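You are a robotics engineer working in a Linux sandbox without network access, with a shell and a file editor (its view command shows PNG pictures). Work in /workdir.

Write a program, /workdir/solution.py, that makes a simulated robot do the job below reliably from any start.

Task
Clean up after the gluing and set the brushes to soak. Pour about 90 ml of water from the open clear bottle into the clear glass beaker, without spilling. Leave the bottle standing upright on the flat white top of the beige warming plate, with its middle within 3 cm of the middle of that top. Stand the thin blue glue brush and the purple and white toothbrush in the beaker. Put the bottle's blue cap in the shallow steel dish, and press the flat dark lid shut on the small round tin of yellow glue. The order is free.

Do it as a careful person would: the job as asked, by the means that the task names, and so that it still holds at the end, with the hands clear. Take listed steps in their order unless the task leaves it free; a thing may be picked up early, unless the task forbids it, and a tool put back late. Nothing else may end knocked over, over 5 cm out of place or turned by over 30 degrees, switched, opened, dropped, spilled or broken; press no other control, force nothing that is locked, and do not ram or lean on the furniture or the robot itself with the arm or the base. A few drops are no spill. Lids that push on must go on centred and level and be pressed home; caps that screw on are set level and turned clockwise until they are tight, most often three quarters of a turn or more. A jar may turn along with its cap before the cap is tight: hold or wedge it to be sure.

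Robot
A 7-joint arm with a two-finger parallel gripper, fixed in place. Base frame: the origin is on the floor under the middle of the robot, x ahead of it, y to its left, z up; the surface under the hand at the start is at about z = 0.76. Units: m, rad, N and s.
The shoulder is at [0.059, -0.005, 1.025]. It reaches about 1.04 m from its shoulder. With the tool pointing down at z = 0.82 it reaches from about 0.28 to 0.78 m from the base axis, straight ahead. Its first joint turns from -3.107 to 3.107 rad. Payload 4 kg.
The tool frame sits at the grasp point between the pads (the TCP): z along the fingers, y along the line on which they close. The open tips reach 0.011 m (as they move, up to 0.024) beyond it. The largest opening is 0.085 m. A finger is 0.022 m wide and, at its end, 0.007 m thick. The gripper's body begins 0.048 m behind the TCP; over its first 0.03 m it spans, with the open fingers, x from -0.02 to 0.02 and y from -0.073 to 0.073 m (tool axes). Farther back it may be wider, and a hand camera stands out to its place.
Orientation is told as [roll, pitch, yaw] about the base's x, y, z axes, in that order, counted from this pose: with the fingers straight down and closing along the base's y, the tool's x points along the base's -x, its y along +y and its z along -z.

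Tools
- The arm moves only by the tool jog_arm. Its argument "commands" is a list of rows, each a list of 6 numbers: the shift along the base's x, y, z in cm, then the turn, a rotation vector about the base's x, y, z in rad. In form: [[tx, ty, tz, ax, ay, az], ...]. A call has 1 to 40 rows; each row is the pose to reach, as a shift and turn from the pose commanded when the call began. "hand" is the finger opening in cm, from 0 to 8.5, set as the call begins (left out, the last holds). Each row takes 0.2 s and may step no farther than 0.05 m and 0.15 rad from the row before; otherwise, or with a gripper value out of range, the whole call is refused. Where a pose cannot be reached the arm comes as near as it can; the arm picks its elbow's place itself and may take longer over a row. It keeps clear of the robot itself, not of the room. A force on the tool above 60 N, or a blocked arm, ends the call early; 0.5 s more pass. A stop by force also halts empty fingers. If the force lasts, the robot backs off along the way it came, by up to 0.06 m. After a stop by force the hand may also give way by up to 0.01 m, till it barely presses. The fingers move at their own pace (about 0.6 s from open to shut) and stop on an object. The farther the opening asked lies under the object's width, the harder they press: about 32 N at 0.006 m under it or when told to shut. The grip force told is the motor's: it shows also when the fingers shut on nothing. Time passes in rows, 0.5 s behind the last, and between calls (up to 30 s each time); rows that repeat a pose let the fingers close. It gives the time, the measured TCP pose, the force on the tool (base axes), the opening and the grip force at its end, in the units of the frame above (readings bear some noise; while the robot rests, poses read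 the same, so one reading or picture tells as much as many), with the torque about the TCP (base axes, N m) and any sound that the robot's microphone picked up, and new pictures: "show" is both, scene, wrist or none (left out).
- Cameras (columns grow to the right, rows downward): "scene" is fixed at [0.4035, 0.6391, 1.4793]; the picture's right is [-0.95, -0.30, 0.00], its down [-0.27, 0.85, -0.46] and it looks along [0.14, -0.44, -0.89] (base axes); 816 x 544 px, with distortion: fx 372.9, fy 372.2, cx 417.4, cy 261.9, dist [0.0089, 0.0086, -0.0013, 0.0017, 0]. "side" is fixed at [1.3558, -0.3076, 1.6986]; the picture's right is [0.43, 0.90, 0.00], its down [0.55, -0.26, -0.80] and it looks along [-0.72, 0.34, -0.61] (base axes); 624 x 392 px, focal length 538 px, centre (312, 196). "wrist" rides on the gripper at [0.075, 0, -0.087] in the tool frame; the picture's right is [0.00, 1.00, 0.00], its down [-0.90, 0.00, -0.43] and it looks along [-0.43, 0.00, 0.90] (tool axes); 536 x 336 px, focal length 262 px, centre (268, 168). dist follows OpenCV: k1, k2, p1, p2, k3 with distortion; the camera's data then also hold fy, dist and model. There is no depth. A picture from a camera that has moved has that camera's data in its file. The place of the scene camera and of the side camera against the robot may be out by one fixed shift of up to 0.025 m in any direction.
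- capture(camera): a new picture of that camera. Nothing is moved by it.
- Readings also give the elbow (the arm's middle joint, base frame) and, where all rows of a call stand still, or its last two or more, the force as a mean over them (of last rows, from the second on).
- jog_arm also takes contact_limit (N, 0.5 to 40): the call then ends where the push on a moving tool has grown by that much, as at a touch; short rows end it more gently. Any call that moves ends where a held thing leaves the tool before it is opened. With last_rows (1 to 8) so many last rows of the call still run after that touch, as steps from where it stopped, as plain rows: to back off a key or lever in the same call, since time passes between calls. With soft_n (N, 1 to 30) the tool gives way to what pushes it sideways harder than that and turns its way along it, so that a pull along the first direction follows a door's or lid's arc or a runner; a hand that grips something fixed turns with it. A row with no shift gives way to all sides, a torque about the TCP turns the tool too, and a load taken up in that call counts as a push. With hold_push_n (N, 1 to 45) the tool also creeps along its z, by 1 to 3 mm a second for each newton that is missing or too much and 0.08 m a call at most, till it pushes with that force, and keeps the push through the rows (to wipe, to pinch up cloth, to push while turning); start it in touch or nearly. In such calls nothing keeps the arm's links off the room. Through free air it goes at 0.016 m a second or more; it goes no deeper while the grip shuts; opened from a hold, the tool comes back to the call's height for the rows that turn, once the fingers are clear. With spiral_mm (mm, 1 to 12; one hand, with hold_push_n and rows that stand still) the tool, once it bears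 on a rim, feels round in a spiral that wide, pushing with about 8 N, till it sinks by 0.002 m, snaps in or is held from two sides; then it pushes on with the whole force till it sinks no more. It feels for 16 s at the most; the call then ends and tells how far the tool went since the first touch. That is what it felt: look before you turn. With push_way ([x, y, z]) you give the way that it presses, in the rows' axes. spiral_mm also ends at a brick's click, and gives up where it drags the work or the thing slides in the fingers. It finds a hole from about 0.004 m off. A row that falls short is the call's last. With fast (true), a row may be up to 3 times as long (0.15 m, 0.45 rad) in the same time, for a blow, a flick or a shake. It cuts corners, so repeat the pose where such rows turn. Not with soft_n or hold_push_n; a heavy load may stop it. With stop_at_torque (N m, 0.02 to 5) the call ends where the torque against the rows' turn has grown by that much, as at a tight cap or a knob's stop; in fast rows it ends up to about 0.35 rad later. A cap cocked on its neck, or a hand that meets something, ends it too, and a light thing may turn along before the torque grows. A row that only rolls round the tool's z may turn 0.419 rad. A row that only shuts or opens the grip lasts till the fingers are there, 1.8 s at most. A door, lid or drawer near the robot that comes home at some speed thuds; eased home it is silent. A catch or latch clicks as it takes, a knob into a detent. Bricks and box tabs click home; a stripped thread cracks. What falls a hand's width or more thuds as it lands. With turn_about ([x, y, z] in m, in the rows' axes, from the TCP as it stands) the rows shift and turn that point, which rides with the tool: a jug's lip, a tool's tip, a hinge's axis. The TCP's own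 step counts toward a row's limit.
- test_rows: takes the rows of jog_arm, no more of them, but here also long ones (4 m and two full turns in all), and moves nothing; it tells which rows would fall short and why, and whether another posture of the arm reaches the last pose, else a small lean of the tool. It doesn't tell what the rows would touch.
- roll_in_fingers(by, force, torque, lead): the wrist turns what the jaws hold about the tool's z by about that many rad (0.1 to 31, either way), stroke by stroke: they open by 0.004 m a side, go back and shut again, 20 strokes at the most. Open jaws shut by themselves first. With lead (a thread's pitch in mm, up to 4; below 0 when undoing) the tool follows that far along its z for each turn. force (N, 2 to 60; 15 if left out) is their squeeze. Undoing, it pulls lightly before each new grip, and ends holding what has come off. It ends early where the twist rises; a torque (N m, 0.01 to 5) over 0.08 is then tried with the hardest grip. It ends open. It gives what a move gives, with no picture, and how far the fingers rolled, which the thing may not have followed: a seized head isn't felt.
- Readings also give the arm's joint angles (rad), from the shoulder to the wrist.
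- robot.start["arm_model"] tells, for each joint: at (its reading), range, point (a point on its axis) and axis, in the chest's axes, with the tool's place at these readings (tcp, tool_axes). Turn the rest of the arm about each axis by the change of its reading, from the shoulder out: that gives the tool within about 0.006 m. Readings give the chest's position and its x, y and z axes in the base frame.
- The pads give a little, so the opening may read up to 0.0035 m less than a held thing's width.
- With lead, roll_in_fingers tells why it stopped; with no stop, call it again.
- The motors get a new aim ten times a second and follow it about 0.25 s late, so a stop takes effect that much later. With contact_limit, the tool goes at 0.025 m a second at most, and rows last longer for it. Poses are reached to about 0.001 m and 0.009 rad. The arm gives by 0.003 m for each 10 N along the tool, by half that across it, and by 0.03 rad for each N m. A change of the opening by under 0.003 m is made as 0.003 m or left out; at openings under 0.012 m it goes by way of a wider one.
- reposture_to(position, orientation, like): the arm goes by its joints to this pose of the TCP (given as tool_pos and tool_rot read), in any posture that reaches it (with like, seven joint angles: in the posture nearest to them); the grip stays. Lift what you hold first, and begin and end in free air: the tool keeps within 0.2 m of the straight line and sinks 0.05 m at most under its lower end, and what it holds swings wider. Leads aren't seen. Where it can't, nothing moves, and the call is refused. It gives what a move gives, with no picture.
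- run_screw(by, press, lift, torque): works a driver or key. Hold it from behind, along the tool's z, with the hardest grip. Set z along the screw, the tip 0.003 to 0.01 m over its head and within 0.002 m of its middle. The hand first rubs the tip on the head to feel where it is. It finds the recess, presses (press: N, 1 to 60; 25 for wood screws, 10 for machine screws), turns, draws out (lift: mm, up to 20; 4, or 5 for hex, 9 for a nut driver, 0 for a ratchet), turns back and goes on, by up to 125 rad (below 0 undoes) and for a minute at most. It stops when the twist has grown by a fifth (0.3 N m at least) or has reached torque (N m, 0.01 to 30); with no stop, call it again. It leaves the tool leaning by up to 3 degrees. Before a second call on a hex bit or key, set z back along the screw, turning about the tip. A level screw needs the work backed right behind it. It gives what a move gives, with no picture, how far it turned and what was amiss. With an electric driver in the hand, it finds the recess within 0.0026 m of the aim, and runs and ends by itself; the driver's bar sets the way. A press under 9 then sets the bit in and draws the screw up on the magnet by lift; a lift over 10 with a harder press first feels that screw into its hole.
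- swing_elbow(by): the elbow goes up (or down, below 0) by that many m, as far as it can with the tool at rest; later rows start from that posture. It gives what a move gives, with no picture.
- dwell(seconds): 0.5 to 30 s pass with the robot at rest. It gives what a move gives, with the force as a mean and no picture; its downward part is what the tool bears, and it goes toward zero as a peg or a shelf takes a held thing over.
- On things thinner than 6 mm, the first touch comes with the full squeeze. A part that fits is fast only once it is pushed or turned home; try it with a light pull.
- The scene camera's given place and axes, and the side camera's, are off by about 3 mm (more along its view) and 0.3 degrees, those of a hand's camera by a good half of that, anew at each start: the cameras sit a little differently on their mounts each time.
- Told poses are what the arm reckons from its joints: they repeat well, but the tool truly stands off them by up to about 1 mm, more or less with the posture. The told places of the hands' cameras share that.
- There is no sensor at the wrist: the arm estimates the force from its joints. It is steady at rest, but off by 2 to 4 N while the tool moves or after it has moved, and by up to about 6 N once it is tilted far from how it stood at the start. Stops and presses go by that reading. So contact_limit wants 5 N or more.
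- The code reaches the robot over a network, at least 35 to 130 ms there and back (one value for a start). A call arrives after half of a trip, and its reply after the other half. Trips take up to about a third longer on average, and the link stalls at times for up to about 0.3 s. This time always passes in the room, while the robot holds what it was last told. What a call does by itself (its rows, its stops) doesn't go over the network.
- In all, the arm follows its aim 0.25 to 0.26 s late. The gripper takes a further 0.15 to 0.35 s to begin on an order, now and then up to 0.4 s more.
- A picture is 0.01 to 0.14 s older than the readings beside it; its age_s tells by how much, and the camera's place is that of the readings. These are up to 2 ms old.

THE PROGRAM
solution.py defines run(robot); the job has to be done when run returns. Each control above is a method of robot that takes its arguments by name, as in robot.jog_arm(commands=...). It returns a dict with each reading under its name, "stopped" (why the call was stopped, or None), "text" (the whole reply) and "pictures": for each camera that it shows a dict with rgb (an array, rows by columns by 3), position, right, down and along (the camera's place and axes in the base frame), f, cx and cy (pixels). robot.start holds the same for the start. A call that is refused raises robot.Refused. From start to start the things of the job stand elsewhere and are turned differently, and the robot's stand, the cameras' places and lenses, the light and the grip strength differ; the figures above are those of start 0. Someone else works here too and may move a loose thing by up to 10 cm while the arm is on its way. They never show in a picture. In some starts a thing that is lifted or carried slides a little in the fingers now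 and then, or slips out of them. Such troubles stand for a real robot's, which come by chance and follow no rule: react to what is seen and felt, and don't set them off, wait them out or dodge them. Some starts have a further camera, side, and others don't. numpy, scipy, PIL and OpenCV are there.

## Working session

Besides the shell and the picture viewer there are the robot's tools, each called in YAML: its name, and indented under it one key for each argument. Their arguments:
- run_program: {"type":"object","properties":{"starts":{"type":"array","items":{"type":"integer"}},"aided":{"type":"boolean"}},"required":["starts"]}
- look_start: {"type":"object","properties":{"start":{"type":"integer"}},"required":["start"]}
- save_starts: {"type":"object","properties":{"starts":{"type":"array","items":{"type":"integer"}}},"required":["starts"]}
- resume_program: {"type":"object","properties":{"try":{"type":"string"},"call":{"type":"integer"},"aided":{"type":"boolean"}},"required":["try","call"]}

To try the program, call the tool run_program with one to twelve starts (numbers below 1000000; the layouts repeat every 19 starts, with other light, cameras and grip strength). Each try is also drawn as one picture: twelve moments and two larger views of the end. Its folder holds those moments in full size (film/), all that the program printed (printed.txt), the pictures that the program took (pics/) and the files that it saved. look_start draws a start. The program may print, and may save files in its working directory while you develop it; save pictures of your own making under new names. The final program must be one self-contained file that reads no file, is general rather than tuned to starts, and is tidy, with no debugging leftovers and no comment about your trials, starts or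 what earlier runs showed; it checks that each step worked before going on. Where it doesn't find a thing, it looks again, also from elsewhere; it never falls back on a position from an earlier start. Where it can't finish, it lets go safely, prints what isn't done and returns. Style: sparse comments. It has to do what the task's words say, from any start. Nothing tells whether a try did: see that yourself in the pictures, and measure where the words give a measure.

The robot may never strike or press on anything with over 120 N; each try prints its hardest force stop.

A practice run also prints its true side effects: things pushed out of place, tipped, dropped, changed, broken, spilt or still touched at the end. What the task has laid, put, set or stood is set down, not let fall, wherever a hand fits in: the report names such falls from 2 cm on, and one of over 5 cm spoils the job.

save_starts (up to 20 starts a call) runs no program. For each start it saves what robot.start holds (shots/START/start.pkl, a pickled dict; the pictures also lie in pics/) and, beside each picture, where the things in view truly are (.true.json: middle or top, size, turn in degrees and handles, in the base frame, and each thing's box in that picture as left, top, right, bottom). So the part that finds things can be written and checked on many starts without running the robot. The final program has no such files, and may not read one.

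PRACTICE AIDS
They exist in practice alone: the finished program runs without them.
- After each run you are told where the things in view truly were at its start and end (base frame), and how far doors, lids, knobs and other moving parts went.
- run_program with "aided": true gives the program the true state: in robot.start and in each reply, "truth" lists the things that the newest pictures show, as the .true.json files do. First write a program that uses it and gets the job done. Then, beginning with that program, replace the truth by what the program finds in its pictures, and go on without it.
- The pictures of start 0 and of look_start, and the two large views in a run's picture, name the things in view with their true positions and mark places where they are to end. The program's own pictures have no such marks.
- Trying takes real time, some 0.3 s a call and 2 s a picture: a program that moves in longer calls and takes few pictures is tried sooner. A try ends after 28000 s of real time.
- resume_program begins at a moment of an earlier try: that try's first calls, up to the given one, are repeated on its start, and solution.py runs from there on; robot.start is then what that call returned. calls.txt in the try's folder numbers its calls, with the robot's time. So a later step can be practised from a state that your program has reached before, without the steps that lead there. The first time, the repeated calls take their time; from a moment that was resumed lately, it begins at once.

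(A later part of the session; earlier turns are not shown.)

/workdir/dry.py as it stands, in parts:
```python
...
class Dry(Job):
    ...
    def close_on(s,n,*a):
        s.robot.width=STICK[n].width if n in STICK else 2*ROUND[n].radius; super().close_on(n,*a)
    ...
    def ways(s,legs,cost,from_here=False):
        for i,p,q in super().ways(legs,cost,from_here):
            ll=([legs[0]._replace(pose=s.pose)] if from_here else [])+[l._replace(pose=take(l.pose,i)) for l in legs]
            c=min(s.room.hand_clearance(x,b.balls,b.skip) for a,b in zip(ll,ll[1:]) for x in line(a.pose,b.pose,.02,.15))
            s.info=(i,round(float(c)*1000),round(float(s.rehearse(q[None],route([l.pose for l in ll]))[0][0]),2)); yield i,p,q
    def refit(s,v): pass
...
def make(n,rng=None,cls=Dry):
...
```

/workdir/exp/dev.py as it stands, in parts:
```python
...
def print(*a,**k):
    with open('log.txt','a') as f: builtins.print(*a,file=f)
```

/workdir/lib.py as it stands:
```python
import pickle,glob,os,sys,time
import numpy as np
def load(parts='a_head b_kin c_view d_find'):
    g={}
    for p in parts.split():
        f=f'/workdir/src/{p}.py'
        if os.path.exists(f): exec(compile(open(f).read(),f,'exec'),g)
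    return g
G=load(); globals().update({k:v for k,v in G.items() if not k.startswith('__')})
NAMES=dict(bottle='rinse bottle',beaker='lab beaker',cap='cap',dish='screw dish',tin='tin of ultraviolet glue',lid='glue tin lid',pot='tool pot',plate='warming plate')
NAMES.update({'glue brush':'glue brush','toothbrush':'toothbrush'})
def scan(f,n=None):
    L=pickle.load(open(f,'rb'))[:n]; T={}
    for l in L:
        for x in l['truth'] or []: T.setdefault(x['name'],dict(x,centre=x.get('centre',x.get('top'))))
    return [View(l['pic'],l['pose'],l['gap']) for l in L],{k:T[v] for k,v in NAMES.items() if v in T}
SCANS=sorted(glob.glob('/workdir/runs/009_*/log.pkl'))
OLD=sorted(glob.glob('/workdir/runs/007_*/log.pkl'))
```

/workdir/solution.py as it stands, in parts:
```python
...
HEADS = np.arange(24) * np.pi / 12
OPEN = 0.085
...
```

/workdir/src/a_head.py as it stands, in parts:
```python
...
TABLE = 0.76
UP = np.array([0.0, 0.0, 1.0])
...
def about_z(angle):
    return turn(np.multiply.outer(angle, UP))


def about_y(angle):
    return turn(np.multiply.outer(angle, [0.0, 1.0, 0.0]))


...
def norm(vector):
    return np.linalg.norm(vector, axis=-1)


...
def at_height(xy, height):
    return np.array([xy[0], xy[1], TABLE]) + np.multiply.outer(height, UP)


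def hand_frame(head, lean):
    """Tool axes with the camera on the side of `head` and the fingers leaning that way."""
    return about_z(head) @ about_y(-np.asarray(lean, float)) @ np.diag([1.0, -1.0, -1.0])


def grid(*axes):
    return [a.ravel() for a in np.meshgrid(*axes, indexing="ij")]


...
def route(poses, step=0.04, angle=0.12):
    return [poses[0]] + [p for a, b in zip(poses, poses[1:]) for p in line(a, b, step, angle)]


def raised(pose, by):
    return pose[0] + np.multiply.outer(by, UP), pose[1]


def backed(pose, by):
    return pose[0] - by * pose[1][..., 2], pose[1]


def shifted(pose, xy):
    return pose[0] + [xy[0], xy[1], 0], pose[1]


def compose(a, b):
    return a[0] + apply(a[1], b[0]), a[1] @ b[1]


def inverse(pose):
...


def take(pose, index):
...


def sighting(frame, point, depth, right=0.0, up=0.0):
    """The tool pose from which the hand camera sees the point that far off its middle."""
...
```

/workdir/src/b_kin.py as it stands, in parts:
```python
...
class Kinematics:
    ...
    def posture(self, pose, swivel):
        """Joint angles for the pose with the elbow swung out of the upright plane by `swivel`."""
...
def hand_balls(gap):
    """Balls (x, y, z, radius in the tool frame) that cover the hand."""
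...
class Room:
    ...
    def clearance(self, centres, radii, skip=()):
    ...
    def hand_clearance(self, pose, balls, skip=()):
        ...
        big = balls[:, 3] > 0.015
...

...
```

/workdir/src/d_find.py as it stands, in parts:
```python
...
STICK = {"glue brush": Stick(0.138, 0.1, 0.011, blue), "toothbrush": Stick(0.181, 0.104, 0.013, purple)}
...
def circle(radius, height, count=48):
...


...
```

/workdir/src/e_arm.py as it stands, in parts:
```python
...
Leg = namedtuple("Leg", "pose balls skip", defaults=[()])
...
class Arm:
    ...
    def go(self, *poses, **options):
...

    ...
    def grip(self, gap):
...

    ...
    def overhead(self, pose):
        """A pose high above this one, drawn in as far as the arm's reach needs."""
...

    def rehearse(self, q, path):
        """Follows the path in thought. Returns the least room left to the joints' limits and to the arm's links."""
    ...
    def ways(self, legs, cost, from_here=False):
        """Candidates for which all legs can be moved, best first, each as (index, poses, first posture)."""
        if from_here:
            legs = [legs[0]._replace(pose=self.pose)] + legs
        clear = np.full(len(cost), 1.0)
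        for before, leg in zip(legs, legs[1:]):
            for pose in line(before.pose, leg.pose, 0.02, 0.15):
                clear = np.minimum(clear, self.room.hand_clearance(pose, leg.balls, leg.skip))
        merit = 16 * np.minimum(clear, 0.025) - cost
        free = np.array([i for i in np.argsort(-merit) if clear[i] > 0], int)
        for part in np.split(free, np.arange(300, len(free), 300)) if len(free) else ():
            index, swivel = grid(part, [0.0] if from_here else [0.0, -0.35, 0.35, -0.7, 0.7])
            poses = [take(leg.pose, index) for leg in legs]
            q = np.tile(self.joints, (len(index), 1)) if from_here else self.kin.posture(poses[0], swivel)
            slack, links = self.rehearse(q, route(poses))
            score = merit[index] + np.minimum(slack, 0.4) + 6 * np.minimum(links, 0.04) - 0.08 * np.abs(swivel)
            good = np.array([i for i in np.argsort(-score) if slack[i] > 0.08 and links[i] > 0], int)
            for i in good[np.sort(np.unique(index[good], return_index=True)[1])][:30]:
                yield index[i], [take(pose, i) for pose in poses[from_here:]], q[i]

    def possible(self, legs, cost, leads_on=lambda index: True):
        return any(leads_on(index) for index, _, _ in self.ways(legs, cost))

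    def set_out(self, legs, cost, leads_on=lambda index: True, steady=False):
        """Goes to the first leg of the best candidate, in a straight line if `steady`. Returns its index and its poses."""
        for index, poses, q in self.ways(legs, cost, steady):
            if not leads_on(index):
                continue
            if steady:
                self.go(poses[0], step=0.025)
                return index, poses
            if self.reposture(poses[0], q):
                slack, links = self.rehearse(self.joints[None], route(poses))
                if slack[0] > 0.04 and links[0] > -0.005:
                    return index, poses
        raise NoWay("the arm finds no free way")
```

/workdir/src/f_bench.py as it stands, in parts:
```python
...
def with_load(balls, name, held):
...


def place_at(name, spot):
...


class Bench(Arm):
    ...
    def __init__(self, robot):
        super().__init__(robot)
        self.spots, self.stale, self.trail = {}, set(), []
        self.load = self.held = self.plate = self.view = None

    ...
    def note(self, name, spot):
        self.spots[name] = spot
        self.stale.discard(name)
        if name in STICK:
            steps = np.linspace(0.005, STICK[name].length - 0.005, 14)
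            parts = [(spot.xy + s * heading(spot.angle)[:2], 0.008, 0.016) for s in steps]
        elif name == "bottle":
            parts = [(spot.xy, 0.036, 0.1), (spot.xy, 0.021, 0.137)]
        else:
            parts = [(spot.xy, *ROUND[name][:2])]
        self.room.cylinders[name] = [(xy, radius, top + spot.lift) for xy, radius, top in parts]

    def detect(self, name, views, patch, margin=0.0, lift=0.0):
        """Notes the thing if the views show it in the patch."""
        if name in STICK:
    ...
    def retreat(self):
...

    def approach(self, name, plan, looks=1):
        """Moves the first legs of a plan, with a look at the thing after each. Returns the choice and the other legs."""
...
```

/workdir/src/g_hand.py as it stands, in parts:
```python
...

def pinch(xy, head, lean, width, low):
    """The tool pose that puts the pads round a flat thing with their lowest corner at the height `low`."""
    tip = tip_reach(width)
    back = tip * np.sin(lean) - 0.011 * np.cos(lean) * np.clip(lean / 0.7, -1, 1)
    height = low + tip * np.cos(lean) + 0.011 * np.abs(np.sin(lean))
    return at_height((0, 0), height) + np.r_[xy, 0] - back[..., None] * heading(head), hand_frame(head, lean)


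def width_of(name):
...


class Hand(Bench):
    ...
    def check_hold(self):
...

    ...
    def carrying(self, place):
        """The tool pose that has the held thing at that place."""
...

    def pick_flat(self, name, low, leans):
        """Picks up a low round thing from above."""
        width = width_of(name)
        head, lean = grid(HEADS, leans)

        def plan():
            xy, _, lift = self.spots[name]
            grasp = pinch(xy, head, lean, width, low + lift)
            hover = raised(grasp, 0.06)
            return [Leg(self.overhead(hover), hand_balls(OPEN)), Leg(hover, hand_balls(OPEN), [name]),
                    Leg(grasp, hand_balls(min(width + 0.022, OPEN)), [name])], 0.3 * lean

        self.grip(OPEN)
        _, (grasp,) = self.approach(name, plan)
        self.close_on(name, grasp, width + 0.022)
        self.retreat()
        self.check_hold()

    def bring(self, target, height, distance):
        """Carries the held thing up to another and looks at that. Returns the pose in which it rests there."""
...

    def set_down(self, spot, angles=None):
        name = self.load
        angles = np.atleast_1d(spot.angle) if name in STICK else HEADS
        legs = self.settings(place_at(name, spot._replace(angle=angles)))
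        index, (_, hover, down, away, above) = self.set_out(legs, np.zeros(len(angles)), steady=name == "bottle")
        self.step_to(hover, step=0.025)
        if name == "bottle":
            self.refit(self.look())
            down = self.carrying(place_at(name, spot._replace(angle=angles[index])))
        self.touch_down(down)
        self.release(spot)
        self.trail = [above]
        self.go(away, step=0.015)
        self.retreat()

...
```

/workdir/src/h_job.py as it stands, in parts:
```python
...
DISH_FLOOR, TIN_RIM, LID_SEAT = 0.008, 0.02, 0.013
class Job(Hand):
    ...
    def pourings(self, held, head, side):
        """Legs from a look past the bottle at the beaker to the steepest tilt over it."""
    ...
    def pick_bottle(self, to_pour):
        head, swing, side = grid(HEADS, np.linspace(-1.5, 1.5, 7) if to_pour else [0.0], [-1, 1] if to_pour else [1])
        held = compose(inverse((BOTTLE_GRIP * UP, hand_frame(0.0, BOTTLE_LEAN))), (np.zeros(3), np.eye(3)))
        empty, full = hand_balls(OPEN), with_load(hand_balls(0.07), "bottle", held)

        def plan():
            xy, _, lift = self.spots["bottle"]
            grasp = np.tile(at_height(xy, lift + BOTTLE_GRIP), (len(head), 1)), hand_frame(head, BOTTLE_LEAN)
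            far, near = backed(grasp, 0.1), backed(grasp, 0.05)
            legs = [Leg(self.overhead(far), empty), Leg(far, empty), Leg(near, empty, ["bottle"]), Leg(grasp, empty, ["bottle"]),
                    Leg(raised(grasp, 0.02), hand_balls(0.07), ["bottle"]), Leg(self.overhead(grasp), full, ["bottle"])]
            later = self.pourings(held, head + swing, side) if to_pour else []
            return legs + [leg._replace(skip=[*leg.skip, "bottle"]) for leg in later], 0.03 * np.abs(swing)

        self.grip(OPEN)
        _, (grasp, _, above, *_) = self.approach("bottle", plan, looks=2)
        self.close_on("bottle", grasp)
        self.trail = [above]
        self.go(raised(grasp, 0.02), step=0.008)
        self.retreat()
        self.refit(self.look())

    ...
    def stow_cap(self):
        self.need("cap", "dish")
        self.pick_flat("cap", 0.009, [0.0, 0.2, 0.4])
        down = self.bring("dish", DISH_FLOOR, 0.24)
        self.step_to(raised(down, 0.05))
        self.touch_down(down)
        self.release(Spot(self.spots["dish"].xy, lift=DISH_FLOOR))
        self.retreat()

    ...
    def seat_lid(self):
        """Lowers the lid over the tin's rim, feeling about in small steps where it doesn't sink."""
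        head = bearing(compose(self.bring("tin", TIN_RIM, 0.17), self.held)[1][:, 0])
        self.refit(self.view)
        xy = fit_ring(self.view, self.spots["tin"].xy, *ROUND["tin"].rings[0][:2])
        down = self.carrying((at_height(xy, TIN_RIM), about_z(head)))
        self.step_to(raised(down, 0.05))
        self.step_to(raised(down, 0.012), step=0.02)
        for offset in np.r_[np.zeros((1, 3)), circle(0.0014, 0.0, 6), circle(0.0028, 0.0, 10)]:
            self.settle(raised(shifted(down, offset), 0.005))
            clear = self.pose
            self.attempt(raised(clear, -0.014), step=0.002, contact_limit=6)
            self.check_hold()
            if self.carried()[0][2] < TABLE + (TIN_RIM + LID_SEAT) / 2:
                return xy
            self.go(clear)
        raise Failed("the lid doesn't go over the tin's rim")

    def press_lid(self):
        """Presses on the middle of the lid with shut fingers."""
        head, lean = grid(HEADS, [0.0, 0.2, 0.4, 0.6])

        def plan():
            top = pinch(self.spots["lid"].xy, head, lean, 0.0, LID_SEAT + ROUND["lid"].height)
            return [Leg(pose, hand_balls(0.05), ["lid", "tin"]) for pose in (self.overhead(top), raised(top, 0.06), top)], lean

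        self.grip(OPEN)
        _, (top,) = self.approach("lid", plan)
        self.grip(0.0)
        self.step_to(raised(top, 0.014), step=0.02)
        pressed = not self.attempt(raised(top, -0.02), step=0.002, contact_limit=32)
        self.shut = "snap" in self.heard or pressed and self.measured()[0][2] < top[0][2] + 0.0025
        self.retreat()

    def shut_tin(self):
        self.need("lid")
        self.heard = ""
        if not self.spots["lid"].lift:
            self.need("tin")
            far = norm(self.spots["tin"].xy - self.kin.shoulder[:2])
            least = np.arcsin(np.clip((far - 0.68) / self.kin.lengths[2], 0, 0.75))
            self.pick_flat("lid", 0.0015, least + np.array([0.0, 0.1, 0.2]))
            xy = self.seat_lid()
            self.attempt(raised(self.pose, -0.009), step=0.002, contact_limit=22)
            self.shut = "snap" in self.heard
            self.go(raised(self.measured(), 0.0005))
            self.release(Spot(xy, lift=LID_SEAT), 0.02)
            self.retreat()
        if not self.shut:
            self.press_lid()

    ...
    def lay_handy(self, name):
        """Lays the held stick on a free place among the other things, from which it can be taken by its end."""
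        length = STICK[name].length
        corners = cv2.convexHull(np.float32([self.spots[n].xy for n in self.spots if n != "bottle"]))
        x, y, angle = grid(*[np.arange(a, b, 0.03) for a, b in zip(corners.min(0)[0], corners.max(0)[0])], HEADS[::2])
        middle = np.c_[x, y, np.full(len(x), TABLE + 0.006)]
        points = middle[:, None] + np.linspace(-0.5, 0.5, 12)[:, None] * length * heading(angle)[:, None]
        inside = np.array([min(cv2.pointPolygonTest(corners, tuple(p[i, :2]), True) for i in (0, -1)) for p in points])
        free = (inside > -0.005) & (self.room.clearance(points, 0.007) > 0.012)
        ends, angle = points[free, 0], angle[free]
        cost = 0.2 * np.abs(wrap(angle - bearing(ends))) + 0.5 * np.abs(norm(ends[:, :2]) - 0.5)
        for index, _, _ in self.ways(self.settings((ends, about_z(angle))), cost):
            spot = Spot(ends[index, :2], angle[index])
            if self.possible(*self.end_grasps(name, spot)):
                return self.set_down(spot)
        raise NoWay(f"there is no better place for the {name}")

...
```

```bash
        self.need(name, "beaker")
        if not self.possible(*self.end_grasps(name, self.spots[name])):
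            self.pick_stick(name, self.any_grasps)
            self.lay_handy(name)
        self.pick_stick(name, self.end_grasps)
        _, (hover, down, away, above) = self.approach("beaker", lambda: self.dips(name, self.held))
        self.step_to(hover)
        self.check_hold()
        self.look()
        self.step_to(raised(down, 0.1), step=0.02)
        self.attempt(down, step=0.004, contact_limit=6)
        self.check_hold()
        if self.measured()[0][2] > down[0][2] + 0.025:
            raise Failed(f"the {name} doesn't go into the beaker")
        self.release(None)
        self.stale.add(name)
        self.trail[-1:] = [above]
        self.go(backed(self.pose, 0.04), step=0.015)
        self.retreat()

    def soaking(self, name):
        views = self.inspect(at_height(self.spots["beaker"].xy, 0.08))
        self.detect("beaker", views, Patch.around(self.spots["beaker"].xy, 0.16, 0.0015))
        xy = self.spots["beaker"].xy
        score, points = find_standing(views, xy, STICK[name])
        self.standing.pop(name, None)
        if score > 0.35:
            self.standing[name] = points - np.r_[xy, 0]
            self.room.cylinders[name] = [(p[:2], 0.008, p[2] - TABLE + 0.004) for p in points[12::2]]
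        return score > 0.35
EOF
python3 - <<'EOF'
s=open('/workdir/src/c_view.py').read()
s=s.replace('''    def pixels(self, points):''','''    def without(self, points):
        other = copy.copy(self)
        other.free = self.free.copy()
        other.hide(points)
        return other

    def pixels(self, points):''')
open('/workdir/src/c_view.py','w').write(s)
s=open('/workdir/src/a_head.py').read()
s=s.replace('from collections','import copy\nfrom collections')
open('/workdir/src/a_head.py','w').write(s)
s=open('/workdir/dry.py').read()
s=s.replace('''    def set_out(s,*a):''','''    def refit(s,v): pass
    def inspect(s,p): super().inspect(p)
    def set_out(s,*a,**k):''').replace('r=super().set_out(*a);','r=super().set_out(*a,**k);')
s=s.replace('''    def choose(s,*a):
        r=super().choose(*a); s.log.append(s.info); return r
''','''    def flowing(s): return s.carried()[1][2,2]<.1
''')
s+='''
def gauge(*a): return 90.,5.
def fit_ring(v,xy,*a): return xy
'''
open('/workdir/dry.py','w').write(s)
EOF
cat > t9.py <<'EOF'
exec(open('dry.py').read())
seed=int(sys.argv[1]); which=sys.argv[2]; ns=eval(sys.argv[3]) if len(sys.argv)>3 else range(19)
for n in ns:
    j=make(n,np.random.default_rng(seed*100+n) if seed else None); print(n,end=' '); t0=time.time()
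    steps=dict(w=(j.pour,()),p=(j.park_bottle,()),c=(j.stow_cap,()),l=(j.shut_tin,()),g=(j.soak,('glue brush',)),t=(j.soak,('toothbrush',)))
    if 'w' not in which: j.note('bottle',Spot(j.plate,0,.074))
    for k in which:
        fn,a=steps[k]; j.log=[]
        try: fn(*a); print(k,' '.join(f'{c}/{s}' for i,c,s in j.log),end=' | ')
        except Failed as e: print(k,'FAIL',len(j.log),e,end=' | '); j.load=None; j.robot.width=0; j.trail=[]
    print(round(time.time()-t0),flush=True)
EOF
(timeout 560 python3 t9.py 0 wp > /tmp/a.txt 2>&1 &); timeout 560 python3 t9.py 0 clgt; cat /tmp/a.txt
```

```text
0 c 33/0.44 30/0.71 | l 23/0.57 31/0.68 57/0.46 | g 8/0.51 3/0.36 | t 39/0.31 27/0.36 | 2
1 c 27/0.47 30/0.72 | l 23/0.59 38/0.48 40/0.52 | g 14/0.79 20/0.39 | t 24/0.62 18/0.43 | 3
2 c 27/0.43 30/0.64 | l 22/0.56 38/0.62 62/0.52 | g 2/0.32 19/0.41 | t 38/0.53 27/0.4 | 3
3 c 26/0.34 30/0.59 | l 16/0.6 30/0.57 48/0.32 | g 24/0.23 19/0.39 | t 38/0.59 27/0.43 | 3
4 c 30/0.62 30/0.52 | l 22/0.66 48/0.61 62/0.52 | g 27/0.32 22/0.5 25/0.53 3/0.36 | t 14/0.55 27/0.46 | 3
5 c 25/0.43 30/0.65 | l FAIL 1 the arm finds no free way | g 38/0.44 37/0.19 22/0.57 12/0.37 | t 28/0.32 27/0.38 | 3
6 c 34/0.47 30/0.61 | l 16/0.52 27/0.3 27/0.32 | g 20/0.51 26/0.41 5/0.5 3/0.6 | t 27/0.57 27/0.16 | 7
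7 c 27/0.6 30/0.5 | l 22/0.52 38/0.8 60/0.27 | g 33/0.38 9/0.37 | t 39/0.39 35/0.4 38/0.1 27/0.21 | 3
8 c 27/0.58 30/0.5 | l 22/0.43 47/0.63 62/0.22 | g 29/0.38 12/0.45 | t 38/0.35 27/0.45 | 2
9 c 31/0.47 30/0.49 | l 16/0.65 13/0.35 33/0.32 | g 26/0.35 25/0.37 5/0.46 12/0.4 | t 27/0.47 29/0.45 17/0.62 27/0.41 | 4
10 c 39/0.6 27/0.54 | l 22/0.7 43/0.64 60/0.24 | g 38/0.64 12/0.4 | t 5/0.34 26/0.46 | 2
11 c 26/0.63 28/0.57 | l 23/0.66 32/0.78 58/0.53 | g 17/0.43 29/0.19 13/0.55 20/0.46 | t 28/0.43 27/0.4 | 3
12 c 27/0.43 30/0.64 | l 16/0.44 21/0.22 21/0.32 | g 23/0.69 12/0.43 | t 26/0.55 27/0.43 | 2
13 c 27/0.52 30/0.7 | l 23/0.69 42/0.76 62/0.41 | g 19/0.5 29/0.22 10/0.42 19/0.42 | t 38/0.48 27/0.42 | 3
14 c 35/0.58 30/0.29 | l 18/0.45 49/0.61 62/0.39 | g 2/0.3 20/0.46 | t 9/0.39 25/0.36 15/0.5 27/0.35 | 3
15 c 24/0.4 30/0.7 | l 23/0.58 27/0.48 61/0.56 | g 10/0.52 16/0.2 11/0.77 20/0.36 | t 10/0.46 27/0.29 | 3
16 c 17/0.46 30/0.74 | l 23/0.65 39/0.52 61/0.53 | g 39/0.4 30/0.19 6/0.32 3/0.34 | t 2/0.46 27/0.39 | 3
17 c 25/0.32 30/0.54 | l 18/0.65 24/0.34 26/0.32 | g 9/0.42 10/0.27 8/0.65 9/0.13 | 0 w 13/0.41 14/0.42 | p 50/0.42 | 2
1 w 5/0.21 7/0.17 | p 50/0.18 | 3
2 w 28/0.33 51/0.48 | p 50/0.55 | 3
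3 w 27/0.49 28/0.49 | p 50/0.54 | 3
4 w 22/0.4 41/0.41 | p 50/0.43 | 3
5 w 3/0.38 42/0.42 | p 53/0.47 | 2
6 w 29/0.34 53/0.36 | p 53/0.37 | 3
7 w FAIL 0 the arm finds no free way | p FAIL 0 the arm finds no free way | 1
8 w 30/0.22 53/0.23 | p 53/0.46 | 2
9 w FAIL 0 the arm finds no free way | p FAIL 0 the arm finds no free way | 2
10 w FAIL 0 the arm finds no free way | p FAIL 0 the arm finds no free way | 2
11 w 37/0.38 50/0.38 | p 50/0.41 | 3
12 w 0/0.22 49/0.39 | p 50/0.54 | 2
13 w FAIL 0 the arm finds no free way | p FAIL 0 the arm finds no free way | 1
14 w 33/0.15 53/0.31 | p 53/0.44 | 3
15 w 40/0.4 45/0.37 | p 49/0.37 | 3
16 w 0/0.32 53/0.39 | p 50/0.42 | 2
17 w 36/0.45 53/0.41 | p 50/0.45 | 3
18 w FAIL 0 the arm finds no free way | p FAIL 0 the arm finds no free way | 1Traceback (most recent call last):
  File "/workdir/t9.py", line 9, in <module>
    try: fn(*a); print(k,' '.join(f'{c}/{s}' for i,c,s in j.log),end=' | ')
         ~~^^^^
  File "all", line 1418, in soak
  File "all", line 1390, in lay_handy
  File "<string>", line 29, in ways
  File "all", line 818, in ways
  File "all", line 95, in line
    return _wrapreduction(a, np.maximum, 'max', axis, None, out,
                          keepdims=keepdims, initial=initial, where=where)
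    return ufunc.reduce(obj, axis, dtype, out, **passkwargs)
           ~~~~~~~~~~~~^^^^^^^^^^^^^^^^^^^^^^^^^^^^^^^^^^^^^
ValueError: zero-size array to reduction operation maximum which has no identity
```

```bash
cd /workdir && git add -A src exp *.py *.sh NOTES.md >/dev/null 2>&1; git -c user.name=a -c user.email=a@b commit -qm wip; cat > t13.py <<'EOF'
exec(open('dry.py').read())
for n in (1,5,7,9,10,12,13,16,18):
    j=make(n); xy=j.spots['bottle'].xy
    print(n,'bottle',xy.round(3),'rel plate',(xy-j.plate).round(3),'beaker',(j.spots['beaker'].xy-xy).round(3))
    for lean in (.75,.96,1.15):
        head=HEADS; grasp=np.tile(at_height(xy,BOTTLE_GRIP),(24,1)),hand_frame(head,lean)
        c=np.min([j.room.hand_clearance(backed(grasp,b),hand_balls(OPEN),['bottle']) for b in (0,.03,.06,.1)],0)
        out=[]
        for i in np.flatnonzero(c>-.003):
            g=take(grasp,i); sw=np.linspace(-1.05,1.05,7)
            s,l=j.rehearse(j.kin.posture(g,sw),[g]); s2,l2=j.rehearse(j.kin.posture(g,sw),route([g,j.overhead(g)]))
            out.append(f'{np.degrees(head[i]):.0f}:{c[i]*1000:.0f}/{np.where(l>0,s,-2).max():.2f}/{np.where(l2>0,s2,-2).max():.2f}')
        print('   ',lean,' '.join(out))
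EOF
python3 t13.py
```

```text
1 bottle [0.506 0.276] rel plate [-0.141  0.356] beaker [-0.125 -0.013]
    0.75 45:3/0.28/0.28 60:5/0.38/0.38 75:9/0.53/0.53 90:14/0.71/0.71 105:25/0.91/0.83 120:38/1.00/0.56 135:45/0.75/0.29 150:38/0.49/0.04 165:32/0.25/-0.08 180:32/0.04/-0.19 195:45/-0.16/-0.26 210:53/-0.31/-1.04 225:53/-0.20/-0.28 240:43/-0.01/-0.21 255:36/0.20/-0.11 270:22/0.43/0.01 285:13/0.69/0.22 300:7/0.96/0.50 315:6/0.92/0.77 330:5/0.72/0.72
    0.96 60:-3/0.24/0.24 75:6/0.47/0.36 90:15/0.69/0.69 105:27/0.93/0.88 120:38/0.93/0.60 135:41/0.61/0.26 150:12/0.29/0.00 165:1/-0.06/-0.15 180:3/-1.00/-1.00 195:25/-1.00/-1.00 210:45/-1.00/-1.02 225:48/-1.00/-1.00 240:43/-1.00/-1.00 255:37/-0.17/-0.18 270:24/0.21/-0.03 285:13/0.53/0.18 300:3/0.86/0.52 315:-3/0.95/0.65
    1.15 75:3/0.28/0.22 90:16/0.71/0.69 105:28/0.82/0.82 120:25/0.81/0.61 135:20/0.48/0.24 195:15/-1.00/-1.00 210:22/-1.00/-1.00 225:26/-1.00/-1.00 240:44/-1.00/-1.00 255:37/-1.00/-1.00 270:22/-0.01/-0.06 285:13/0.39/0.15 300:3/0.76/0.46
5 bottle [0.264 0.294] rel plate [-0.233  0.324] beaker [-0.011  0.1  ]
    0.75 150:-0/0.64/0.64 165:12/0.79/0.45 180:0/0.79/0.27
    0.96 150:3/0.72/0.66 165:13/0.83/0.43 180:3/0.62/0.21
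    1.15 150:5/0.81/0.65 165:13/0.68/0.40 180:5/0.46/0.16
7 bottle [ 0.303 -0.398] rel plate [-0.244  0.132] beaker [-0.032  0.21 ]
    0.75 150:-1/0.27/-0.21 165:8/0.41/-0.10 180:23/0.60/0.12 195:9/0.83/0.35 210:0/0.91/0.59
    0.96 150:-1/-0.03/-0.31 165:11/0.17/-0.19 180:25/0.42/0.03 195:12/0.68/0.33 210:-0/0.96/0.62
    1.15 150:-1/-0.37/-0.38 165:4/-0.05/-0.23 180:15/0.24/-0.02 195:14/0.55/0.30 210:-0/0.84/0.62
9 bottle [0.326 0.062] rel plate [-0.271  0.342] beaker [0.004 0.159]
    0.75 165:-1/0.69/0.15 180:7/0.59/0.08 195:20/0.51/0.05 210:30/0.62/0.09 225:33/0.72/0.18 240:20/0.64/0.28 255:7/0.54/0.41 270:7/0.43/0.43 285:9/0.30/0.30 300:11/0.19/0.15 315:3/0.03/-0.01
    0.96 165:-1/0.52/0.04 180:8/0.42/-0.05 195:20/0.37/-0.08 210:28/0.44/-0.03 225:20/0.55/0.07 240:7/0.69/0.22 300:11/0.23/-0.04 315:3/0.07/-0.22
    1.15 165:-1/0.36/-0.02 180:8/0.26/-0.15 195:14/0.20/-0.20 210:15/0.28/-0.12 225:5/0.39/0.01 240:-2/0.54/0.18 300:-2/0.31/-0.29 315:3/0.13/-0.26
10 bottle [0.306 0.19 ] rel plate [-0.241  0.32 ] beaker [-0.037  0.167]
    0.75 165:6/0.77/0.30 180:14/0.70/0.17 195:22/0.59/0.06 210:33/0.50/0.01 225:38/0.50/0.01 240:35/0.58/0.06 255:24/0.70/0.17 270:12/0.53/0.25 285:4/0.59/0.26 300:-2/0.27/0.27
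    0.96 165:10/0.68/0.24 180:15/0.52/0.07 195:22/0.39/-0.06 210:33/0.30/-0.15 225:33/0.30/-0.15 240:28/0.39/-0.07 255:14/0.52/0.06 300:-3/0.18/0.18
    1.15 165:13/0.53/0.20 180:15/0.36/0.01 195:22/0.25/-0.15 210:16/0.17/-0.27 225:14/0.17/-0.27 240:13/0.24/-0.16 255:4/0.35/-0.02
12 bottle [0.225 0.214] rel plate [-0.272  0.344] beaker [0.029 0.131]
    0.75 165:0/0.54/0.48 180:7/0.65/0.33 195:14/0.73/0.22 210:14/0.65/0.12 225:6/0.55/0.07 285:-1/0.26/0.17 300:13/0.26/0.20 315:5/0.26/-0.08
    0.96 165:0/0.66/0.45 180:7/0.74/0.28 195:9/0.60/0.13 210:1/0.49/0.01 225:2/0.40/-0.07 300:0/0.18/0.14 315:5/0.18/-0.25
    1.15 165:0/0.75/0.43 180:8/0.60/0.24 195:7/0.45/0.07 315:1/0.22/-0.17 330:-2/0.27/-0.24
13 bottle [0.294 0.208] rel plate [-0.253  0.338] beaker [-0.001  0.138]
    0.75 150:-1/0.64/0.50 165:7/0.76/0.34 180:20/0.73/0.20 195:23/0.61/0.08 210:17/0.52/0.02 225:17/0.48/-0.01 240:6/0.55/0.04 300:4/0.28/0.28 315:1/0.26/0.26
    0.96 150:0/0.74/0.48 165:9/0.72/0.29 180:23/0.56/0.11 195:22/0.42/-0.04 210:12/0.32/-0.14 225:4/0.27/-0.16 240:0/0.36/-0.10 300:-2/0.20/0.20 315:3/0.14/0.14
    1.15 150:1/0.77/0.46 165:10/0.57/0.25 180:25/0.40/0.05 195:22/0.27/-0.12 210:8/0.18/-0.25
16 bottle [0.267 0.22 ] rel plate [-0.23  0.3 ] beaker [-0.044  0.187]
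    0.75 150:0/0.56/0.56 165:2/0.68/0.40 180:13/0.78/0.26 195:26/0.67/0.14 210:38/0.57/0.05 225:34/0.48/0.01 240:22/0.55/0.04 255:12/0.39/0.11 270:9/0.48/0.19
    0.96 150:0/0.66/0.56 165:3/0.78/0.36 180:14/0.63/0.18 195:26/0.49/0.03 210:38/0.37/-0.09 225:35/0.30/-0.14 240:23/0.35/-0.11 255:12/0.46/-0.00 270:4/0.42/0.08 285:-1/0.18/0.11
    1.15 150:0/0.75/0.54 165:3/0.66/0.33 180:14/0.48/0.13 195:26/0.33/-0.04 210:38/0.24/-0.19 225:35/0.17/-0.26 240:23/0.22/-0.21 255:13/0.31/-0.10
18 bottle [ 0.295 -0.006] rel plate [-0.252  0.124] beaker [-0.004  0.255]
    0.75 165:-3/0.62/0.13 180:12/0.55/0.11 195:10/0.63/0.14 210:2/0.59/0.21
    0.96 165:0/0.51/0.01 180:17/0.46/-0.02 195:12/0.53/0.03 210:3/0.63/0.12
    1.15 165:3/0.36/-0.07 180:13/0.30/-0.12 195:13/0.37/-0.05 210:4/0.48/0.07bash: git: command not found
```

```bash
cd /workdir && mkdir -p bak && python3 - <<'EOF'
def sub(f,*pairs):
    s=open(f).read()
    for a,b in zip(pairs[::2],pairs[1::2]):
        assert s.count(a)==1,(s.count(a),a); s=s.replace(a,b)
    open(f,'w').write(s)
import inspect
open('ed.py','w').write('''def sub(f,*pairs):
    f='/workdir/'+f; s=open(f).read()
    for a,b in zip(pairs[::2],pairs[1::2]):
        assert s.count(a)==1,(s.count(a),a); s=s.replace(a,b)
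    open(f,'w').write(s)
''')
sub('src/a_head.py','''def shifted(''','''def nodded(pose, by):
    """The hand leans less by that angle."""
    return pose[0], pose[1] @ about_y(-np.asarray(by))


def shifted(''')
sub('src/e_arm.py','''each as (index, poses, first posture)."""''','''each as (index, poses, first posture, score)."""''',
'''poses[from_here:]], q[i]
''','''poses[from_here:]], q[i], score[i]
''','''index, _, _ in self.ways(legs, cost))
''','''index, *_ in self.ways(legs, cost))

    def ease(self, legs, cost):
        return next(self.ways(legs, cost), [-9.0])[-1]
''','for index, poses, q in self.ways','for index, poses, q, _ in self.ways')
sub('src/f_bench.py','''        self.spots, self.stale, self.trail = {}, set(), []
''','''        self.spots, self.stale, self.trail, self.ground = {}, set(), [], []
''','''top + spot.lift) for xy, radius, top in parts]
''','''top + spot.lift) for xy, radius, top in parts]
        if name != "bottle":
            self.ground += [xy + circle(radius, 0.0, 8)[:, :2] for xy, radius, _ in parts]
''')
s=open('src/g_hand.py').read()
a=s.index('    def pick_flat'); b=s.index('    def set_down')
s=s[:a]+'''    def bringings(self, name, held, target, height, distance):
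        """Legs for carrying a flat thing up to another, looking at that from the distance, and laying it on it."""
        xy, balls = self.spots[target].xy, with_load(hand_balls(width_of(name)), name, held)
        down = compose((at_height(xy, height), about_z(HEADS)), inverse(held))
        view = sighting(down[1], at_height(xy, 0.02), distance, up=0.28)
        return [Leg(self.overhead(view), balls, [name]), Leg(view, balls, [name]), Leg(raised(down, 0.05), balls, [name]),
                Leg(down, hand_balls(width_of(name) + 0.018), [name, target])], 0 * HEADS

    def fetch(self, name, low, target, height, distance):
        """Picks up a flat round thing and takes it near another. Returns the pose in which it rests on that."""
        width, leans = width_of(name), np.arange(0, 0.85, 0.1)
        grips = inverse(pinch((0, 0), 0 * leans, leans, width, low))
        ease = [self.ease(*self.bringings(name, compose(take(grips, i), (TABLE * UP, np.eye(3))), target, height, distance))
                for i in range(len(leans))]
        head, lean = grid(HEADS, leans)

        def plan():
            xy, _, lift = self.spots[name]
            grasp = pinch(xy, head, lean, width, low + lift)
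            hover = raised(grasp, 0.06)
            return [Leg(self.overhead(hover), hand_balls(OPEN)), Leg(hover, hand_balls(OPEN), [name]),
                    Leg(grasp, hand_balls(min(width + 0.022, OPEN)), [name])], 0.3 * lean - np.interp(lean, leans, ease)

        self.grip(OPEN)
        _, (grasp,) = self.approach(name, plan)
        self.close_on(name, grasp, width + 0.022)
        self.retreat()
        self.check_hold()
        return self.approach(target, lambda: self.bringings(name, self.held, target, height, distance))[1][-1]

    def settings(self, place, nod=0.0):
        """Legs for setting the held thing down at these places and drawing the hand off it."""
        down, balls = self.carrying(place), self.balls()
        empty = hand_balls(min(self.gap + 0.016, OPEN))
        hover, away = raised(down, 0.05), backed(down, 0.09) if self.load == "bottle" else raised(down, 0.05)
        return [Leg(self.overhead(nodded(hover, nod)), balls), Leg(hover, balls), Leg(down, empty), Leg(away, empty),
                Leg(self.overhead(nodded(away, nod)), empty)]

'''+s[b:]
open('src/g_hand.py','w').write(s)
sub('src/g_hand.py','''    def set_down(self, spot, angles=None):''','''    def set_down(self, spot):''',
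'''        angles = np.atleast_1d(spot.angle) if name in STICK else HEADS
        legs = self.settings(place_at(name, spot._replace(angle=angles)))
        index, (_, hover, down, away, above) = self.set_out(legs, np.zeros(len(angles)), steady=name == "bottle")
''','''        angles, nod = grid([spot.angle] if name in STICK else HEADS, NODS if name == "bottle" else [0.0])
        legs = self.settings(place_at(name, spot._replace(angle=angles)), nod)
        index, (_, hover, down, away, above) = self.set_out(legs, 0.3 * nod, steady=name == "bottle")
''','''def pinch(''','''NODS = [0.0, 0.5]


def pinch(''')
sub('src/h_job.py','''        head, swing, side = grid(HEADS, np.linspace(-1.5, 1.5, 7) if to_pour else [0.0], [-1, 1] if to_pour else [1])
''','''        head, nod, swing, side = grid(HEADS, NODS, *([np.linspace(-2.1, 2.1, 9), [-1, 1]] if to_pour else [[0.0], [1]]))
''','''            legs = [Leg(self.overhead(far), empty), Leg(far, empty), Leg(near, empty, ["bottle"]), Leg(grasp, empty, ["bottle"]),
                    Leg(raised(grasp, 0.02), hand_balls(0.07), ["bottle"]), Leg(self.overhead(grasp), full, ["bottle"])]
            later = self.pourings(held, head + swing, side) if to_pour else []
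            return legs + [leg._replace(skip=[*leg.skip, "bottle"]) for leg in later], 0.03 * np.abs(swing)
''','''            legs = [Leg(near, empty), Leg(grasp, empty), Leg(raised(grasp, 0.05), hand_balls(0.07)),
                    Leg(self.overhead(nodded(grasp, nod)), full)] + (self.pourings(held, head + swing, side) if to_pour else [])
            legs = [Leg(self.overhead(nodded(far, 0.45)), empty), Leg(far, empty)
                    ] + [leg._replace(skip=[*leg.skip, "bottle"]) for leg in legs]
            return legs, 0.03 * np.abs(swing) + 0.1 * nod
''','''        _, (grasp, _, above, *_) = self.approach("bottle", plan, looks=2)
        self.close_on("bottle", grasp)
        self.trail = [above]
        self.go(raised(grasp, 0.02), step=0.008)
''','''        _, (grasp, lifted, above, *_) = self.approach("bottle", plan, looks=2)
        self.close_on("bottle", grasp)
        self.trail = [above]
        self.go(lifted, step=0.01)
''','''        self.pick_flat("cap", 0.009, [0.0, 0.2, 0.4])
        down = self.bring("dish", DISH_FLOOR, 0.24)
''','''        down = self.fetch("cap", 0.009, "dish", DISH_FLOOR, 0.24)
''','''compose(self.bring("tin", TIN_RIM, 0.17), self.held)''','''compose(self.fetch("lid", 0.0015, "tin", TIN_RIM, 0.17), self.held)''',
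'''            far = norm(self.spots["tin"].xy - self.kin.shoulder[:2])
            least = np.arcsin(np.clip((far - 0.68) / self.kin.lengths[2], 0, 0.75))
            self.pick_flat("lid", 0.0015, least + np.array([0.0, 0.1, 0.2]))
''','','''np.float32([self.spots[n].xy for n in self.spots if n != "bottle"])''','''np.float32(np.concatenate(self.ground))''',
'np.arange(a, b, 0.03)','np.arange(a, b, 0.025)','''(inside > -0.005) & (self.room.clearance(points, 0.007) > 0.012)''','''(inside > 0) & (self.room.clearance(points, 0.007) > 0.01)''',
'''        for index, _, _ in self.ways(self.settings((ends, about_z(angle))), cost):''','''        for index, *_ in self.ways(self.settings((ends, about_z(angle))), cost) if free.any() else ():''')
sub('dry.py','for i,p,q in super().ways','for i,p,q,sc in super().ways','yield i,p,q','yield i,p,q,sc')
sub('src/h_job.py','''    def press_lid(self):''','''    def press_lid(self):''')
sub('dry.py','''    def refit(s,v): pass''','''    def refit(s,v): pass
    def press_lid(s): pass''')
EOF
(timeout 560 python3 t9.py 0 wp > /tmp/a.txt 2>&1 &); timeout 560 python3 t9.py 0 clgt; sleep 20; cat /tmp/a.txt
```

```text
0 c 26/0.42 30/0.61 | l 22/0.56 27/0.61 | g 8/0.51 3/0.36 | t 39/0.31 27/0.36 | 3
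1 c 27/0.4 30/0.63 | l 23/0.57 26/0.46 | g 14/0.79 20/0.39 | t 24/0.62 18/0.43 | 3
2 c 27/0.43 30/0.64 | l 22/0.56 39/0.59 | g 2/0.32 19/0.41 | t 38/0.53 27/0.4 | 3
3 c 25/0.5 30/0.7 | l 22/0.69 29/0.71 | g 24/0.23 19/0.39 | t 38/0.59 27/0.43 | 3
4 c 31/0.44 30/0.48 | l 22/0.66 48/0.6 | g 27/0.32 26/0.41 9/0.45 3/0.36 | t 14/0.55 27/0.46 | 4
5 c 24/0.4 29/0.64 | l FAIL 1 the arm finds no free way | g 38/0.44 25/0.52 0/0.64 12/0.38 | t 28/0.32 27/0.38 | 4
6 c 42/0.44 30/0.67 | l 24/0.63 24/0.42 | g 20/0.51 26/0.46 24/0.47 4/0.16 | t 27/0.57 27/0.16 | 7
7 c 28/0.6 30/0.5 | l 22/0.52 38/0.79 | g 33/0.38 9/0.37 | t 39/0.39 25/0.39 38/0.14 27/0.21 | 4
8 c 27/0.58 30/0.5 | l 22/0.44 48/0.6 | g 29/0.38 12/0.45 | t 38/0.35 27/0.45 | 3
9 c 31/0.47 30/0.49 | l 10/0.66 15/0.41 | g 26/0.35 29/0.39 16/0.44 12/0.4 | t 27/0.47 34/0.4 0/0.45 27/0.38 | 5
10 c 35/0.43 29/0.65 | l 22/0.69 43/0.62 | g 38/0.64 12/0.4 | t 5/0.34 26/0.46 | 3
11 c 28/0.48 27/0.67 | l 22/0.66 39/0.66 | g 17/0.43 32/0.54 3/0.5 12/0.4 | t 28/0.43 27/0.4 | 4
12 c 27/0.43 30/0.64 | l 22/0.56 24/0.16 | g 23/0.69 12/0.43 | t 26/0.55 27/0.43 | 3
13 c 28/0.43 30/0.69 | l 22/0.69 48/0.67 | g 19/0.5 21/0.33 8/0.52 9/0.34 | t 38/0.48 27/0.42 | 5
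14 c 35/0.48 30/0.41 | l 16/0.52 50/0.41 | g 2/0.3 20/0.46 | t 9/0.39 33/0.33 18/0.41 27/0.35 | 4
15 c 25/0.36 30/0.62 | l 23/0.59 43/0.5 | g 10/0.52 19/0.2 8/0.57 20/0.48 | t 10/0.46 27/0.29 | 4
16 c 17/0.39 30/0.65 | l 23/0.66 43/0.54 | g 39/0.4 31/0.54 19/0.48 9/0.35 | t 2/0.46 27/0.39 | 5
17 c 25/0.32 30/0.54 | l 18/0.66 24/0.34 | g 9/0.42 12/0.3 10/0.5 13/0.16 | t 23/0.48 19/0.37 17/0.46 27/0.16 | 4
18 c 29/0.5 30/0.71 | l 22/0.69 6/0.43 | g 31/0.46 28/0.4 17/0.59 3/0.44 | t 38/0.59 27/0.45 | 4
0 w 14/0.41 14/0.41 | p 50/0.41 | 4
1 w 3/0.29 5/0.32 | p 53/0.45 | 3
2 w 28/0.46 41/0.39 | p 50/0.54 | 4
3 w 28/0.5 43/0.41 | p 53/0.41 | 4
4 w 22/0.43 41/0.42 | p 50/0.43 | 5
5 w 13/0.37 52/0.41 | p 49/0.49 | 3
6 w 33/0.34 53/0.34 | p 53/0.31 | 5
7 w FAIL 0 the arm finds no free way | p 12/0.25 49/0.25 | 3
8 w 25/0.23 53/0.23 | p 51/0.46 | 4
9 w 18/0.21 53/0.34 | p 53/0.38 | 4
10 w 10/0.28 53/0.42 | p 53/0.46 | 4
11 w 36/0.4 53/0.4 | p 50/0.43 | 4
12 w 0/0.4 41/0.44 | p 50/0.54 | 4
13 w 22/0.2 53/0.36 | p 53/0.51 | 4
14 w 33/0.18 53/0.23 | p 51/0.43 | 5
15 w 40/0.33 45/0.33 | p 49/0.33 | 4
16 w 0/0.4 22/0.4 | p 50/0.4 | 4
17 w 36/0.38 51/0.39 | p 53/0.54 | 5
18 w 0/0.2 22/0.22 | p 53/0.28 | 3
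```

```bash
cd /workdir && cat > t14.py <<'EOF'
exec(open('dry.py').read())
held = compose(inverse((BOTTLE_GRIP * UP, hand_frame(0.0, BOTTLE_LEAN))), (np.zeros(3), np.eye(3)))
for n in (1,7,16):
    j=make(n); del j.room.cylinders['bottle']; print(n,'beaker',j.spots['beaker'].xy,(j.spots['beaker'].xy-j.plate).round(3))
    legs=j.pourings(held,HEADS,np.ones(24))
    C=np.array([j.room.hand_clearance(l.pose,l.balls,l.skip) for l in legs[4:]])
    for i in range(24):
        sw=np.linspace(-1.05,1.05,7); ps=[take(l.pose,i) for l in legs[4:]]
        s,l=j.rehearse(j.kin.posture(ps[0],sw),route(ps))
        if C[:,i].min()>-.015: print('  ',i*15,(C[:,i]*1000).round().astype(int),s.max().round(2),np.where(l>0,s,-2).max().round(2))
j=make(5); print(j.spots['tin'],j.plate)
for lean in (0,.2,.4,.6,.8):
    held=compose(inverse(pinch((0,0),np.zeros(()),np.array(lean),.063,.0015)),(TABLE*UP,np.eye(3)))
    legs,_=j.bringings('lid',held,'tin',.02,.17); C=np.array([j.room.hand_clearance(l.pose,l.balls,l.skip) for l in legs]); out=[]
    for i in range(24):
        sw=np.linspace(-.7,.7,5); ps=[take(l.pose,i) for l in legs]; s,l=j.rehearse(j.kin.posture(ps[0],sw),route(ps))
        if s.max()>0: out.append(f'{i*15}:{(C[1:,i]*1000).round().astype(int)}{s.max():.2f}')
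    print(lean,*out)
EOF
python3 t14.py; python3 - <<'EOF'
import cv2
a=[cv2.imread(f'/workdir/shots/{n}/pics/000_scene.png') for n in (7,5)]
cv2.imwrite('/workdir/v/s.jpg',cv2.resize(cv2.hconcat([a[0][0:400,250:700],a[1][100:500,200:650]]),None,fx=1.8,fy=1.8,interpolation=cv2.INTER_CUBIC))
EOF
```

```text
1 beaker [0.381 0.263] [-0.266  0.343]
   45 [-12 -12 -12 -12 -12 -12 -12 -12] 0.13 0.13
   60 [-12 -12 -12 -12 -12 -12 -12 -12] 0.18 0.18
   75 [-12 -12 -12 -12 -12 -12 -12 -12] 0.29 0.29
   135 [ 20  13  11  10   7   0 -10 -15] 0.64 0.64
   150 [34 27 22 20 19 14  0 -6] 0.51 0.51
   165 [43 41 38 33 27 26 10 -1] 0.35 0.35
   180 [51 50 44 28 19 15 12  7] 0.2 0.2
   195 [58 54 44 25 11  4  1  0] 0.08 0.08
   210 [ 63  54  45  23   5  -6 -11 -14] 0.01 0.01
   270 [ 63  46  39  23   4  -7  -7 -15] 0.32 0.32
   285 [59 50 44 24 10  5  7 -2] 0.47 0.47
   300 [52 51 44 28 18 17 17  5] 0.62 0.62
   315 [42 46 45 32 26 19  6 -1] 0.68 0.68
   330 [27 27 27 21 14  5 -2 -8] 0.62 0.62
   345 [ 11   8   9   3  -4 -10 -14 -14] 0.48 0.48
7 beaker [ 0.271 -0.188] [-0.276  0.342]
   45 [-12 -13 -14 -13 -12 -12 -12 -12] 0.29 0.29
   60 [-12 -12 -12 -12 -12 -12 -12 -12] 0.23 0.23
   75 [-12 -12 -12 -12 -12 -12 -12 -12] 0.1 0.1
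   90 [-12 -15 -15 -15 -15 -15 -15 -12] -0.05 -0.05
   165 [34 35 31 29 26 18  3 -3] -0.27 -0.27
   180 [42 42 42 27 18 14 12  1] -0.11 -0.11
   195 [49 46 41 24 10  3  1  1] 0.04 0.04
   210 [ 56  50  41  21   4  -7 -12 -15] 0.18 0.18
   285 [ 57  51  41  20   2  -5  -2 -10] 0.02 0.02
   300 [51 48 41 22  9  7 12  5] -0.06 -0.06
   315 [41 44 41 26 17 19  6 -1] -0.11 -0.11
   330 [27 33 33 27 18  8 -2 -9] -0.09 -0.09
   345 [ 13  16  16  10   2  -8 -15 -15] -0.02 -0.02
16 beaker [0.223 0.407] [-0.274  0.487]
   0 [106  98 105 110 112 112 112 117] 0.68 0.68
   15 [110 105 105 107 109 111 115 110] 0.47 0.47
   30 [ 98  93  94  97 101 104 108 106] 0.26 0.26
   45 [91 86 88 82 79 79 81 86] 0.14 0.14
   60 [70 67 69 63 61 60 64 71] 0.06 0.06
   75 [62 59 61 54 52 54 57 63] 0.06 0.06
   90 [61 58 60 53 51 54 57 63] 0.13 0.13
   105 [71 68 68 63 60 59 63 70] 0.25 0.13
   120 [91 86 88 85 83 82 84 88] 0.45 0.28
   135 [ 97  81  73  73  79  89 102 104] 0.63 0.44
   150 [101  74  63  61  68  77  90 108] 0.74 0.46
   165 [101  75  61  56  61  71  85 109] 0.7 0.62
   180 [ 99  74  61  57  62  72  86 109] 0.56 0.56
   195 [ 92  69  64  64  70  81  94 111] 0.41 0.41
   210 [87 62 57 59 68 81 94 98] 0.26 0.26
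   225 [85 59 51 56 67 80 90 84] 0.14 0.14
   240 [84 56 51 56 68 81 89 76] 0.08 0.08
   255 [82 55 51 57 70 82 88 78] 0.07 0.07
   270 [82 55 51 58 71 82 87 79] 0.13 0.13
   285 [82 55 51 58 71 82 87 75] 0.25 0.25
   300 [84 58 54 62 75 84 89 82] 0.4 0.4
   315 [85 63 63 72 84 91 93 99] 0.56 0.42
   330 [ 90  72  74  85  93  98  99 108] 0.7 0.54
   345 [ 97  84  89  98 104 104 105 113] 0.75 0.67
Spot(xy=array([0.643, 0.516]), angle=0.0, lift=0.0) [ 0.497 -0.03 ]
0
0.2 15:[-4 24  4]0.13 30:[-4 27  3]0.26 45:[-5 24  9]0.28 60:[-3 25 13]0.22
0.4 0:[-17  25 -12]0.60 15:[ -4  24 -15]0.66 30:[ -6  27 -16]0.81 45:[-10  24  -3]0.82 60:[-12  25   1]0.74 75:[ 0 17 -6]0.63 90:[ 14  14 -11]0.48 345:[-8 25  4]0.29
0.6 0:[-11  19 -14]0.79 15:[ -6  15 -23]1.00 30:[ -6  15 -23]0.98 45:[-9 18 -8]0.96 60:[ -6  19 -14]1.00 75:[ -5  13 -12]0.93 90:[ 16  13 -14]0.63 105:[ 34  18 -11]0.36 345:[-8 25 -6]0.60
0.8 0:[-17   7 -23]1.00 15:[ -6  -3 -28]0.91 30:[-12  -4 -27]0.78 45:[-17   2 -19]0.74 60:[ -6   9 -22]0.84 75:[ -8   7 -21]1.00 90:[ 20  11 -18]0.82 105:[ 28  18 -10]0.50 345:[-11  13 -21]0.65
```

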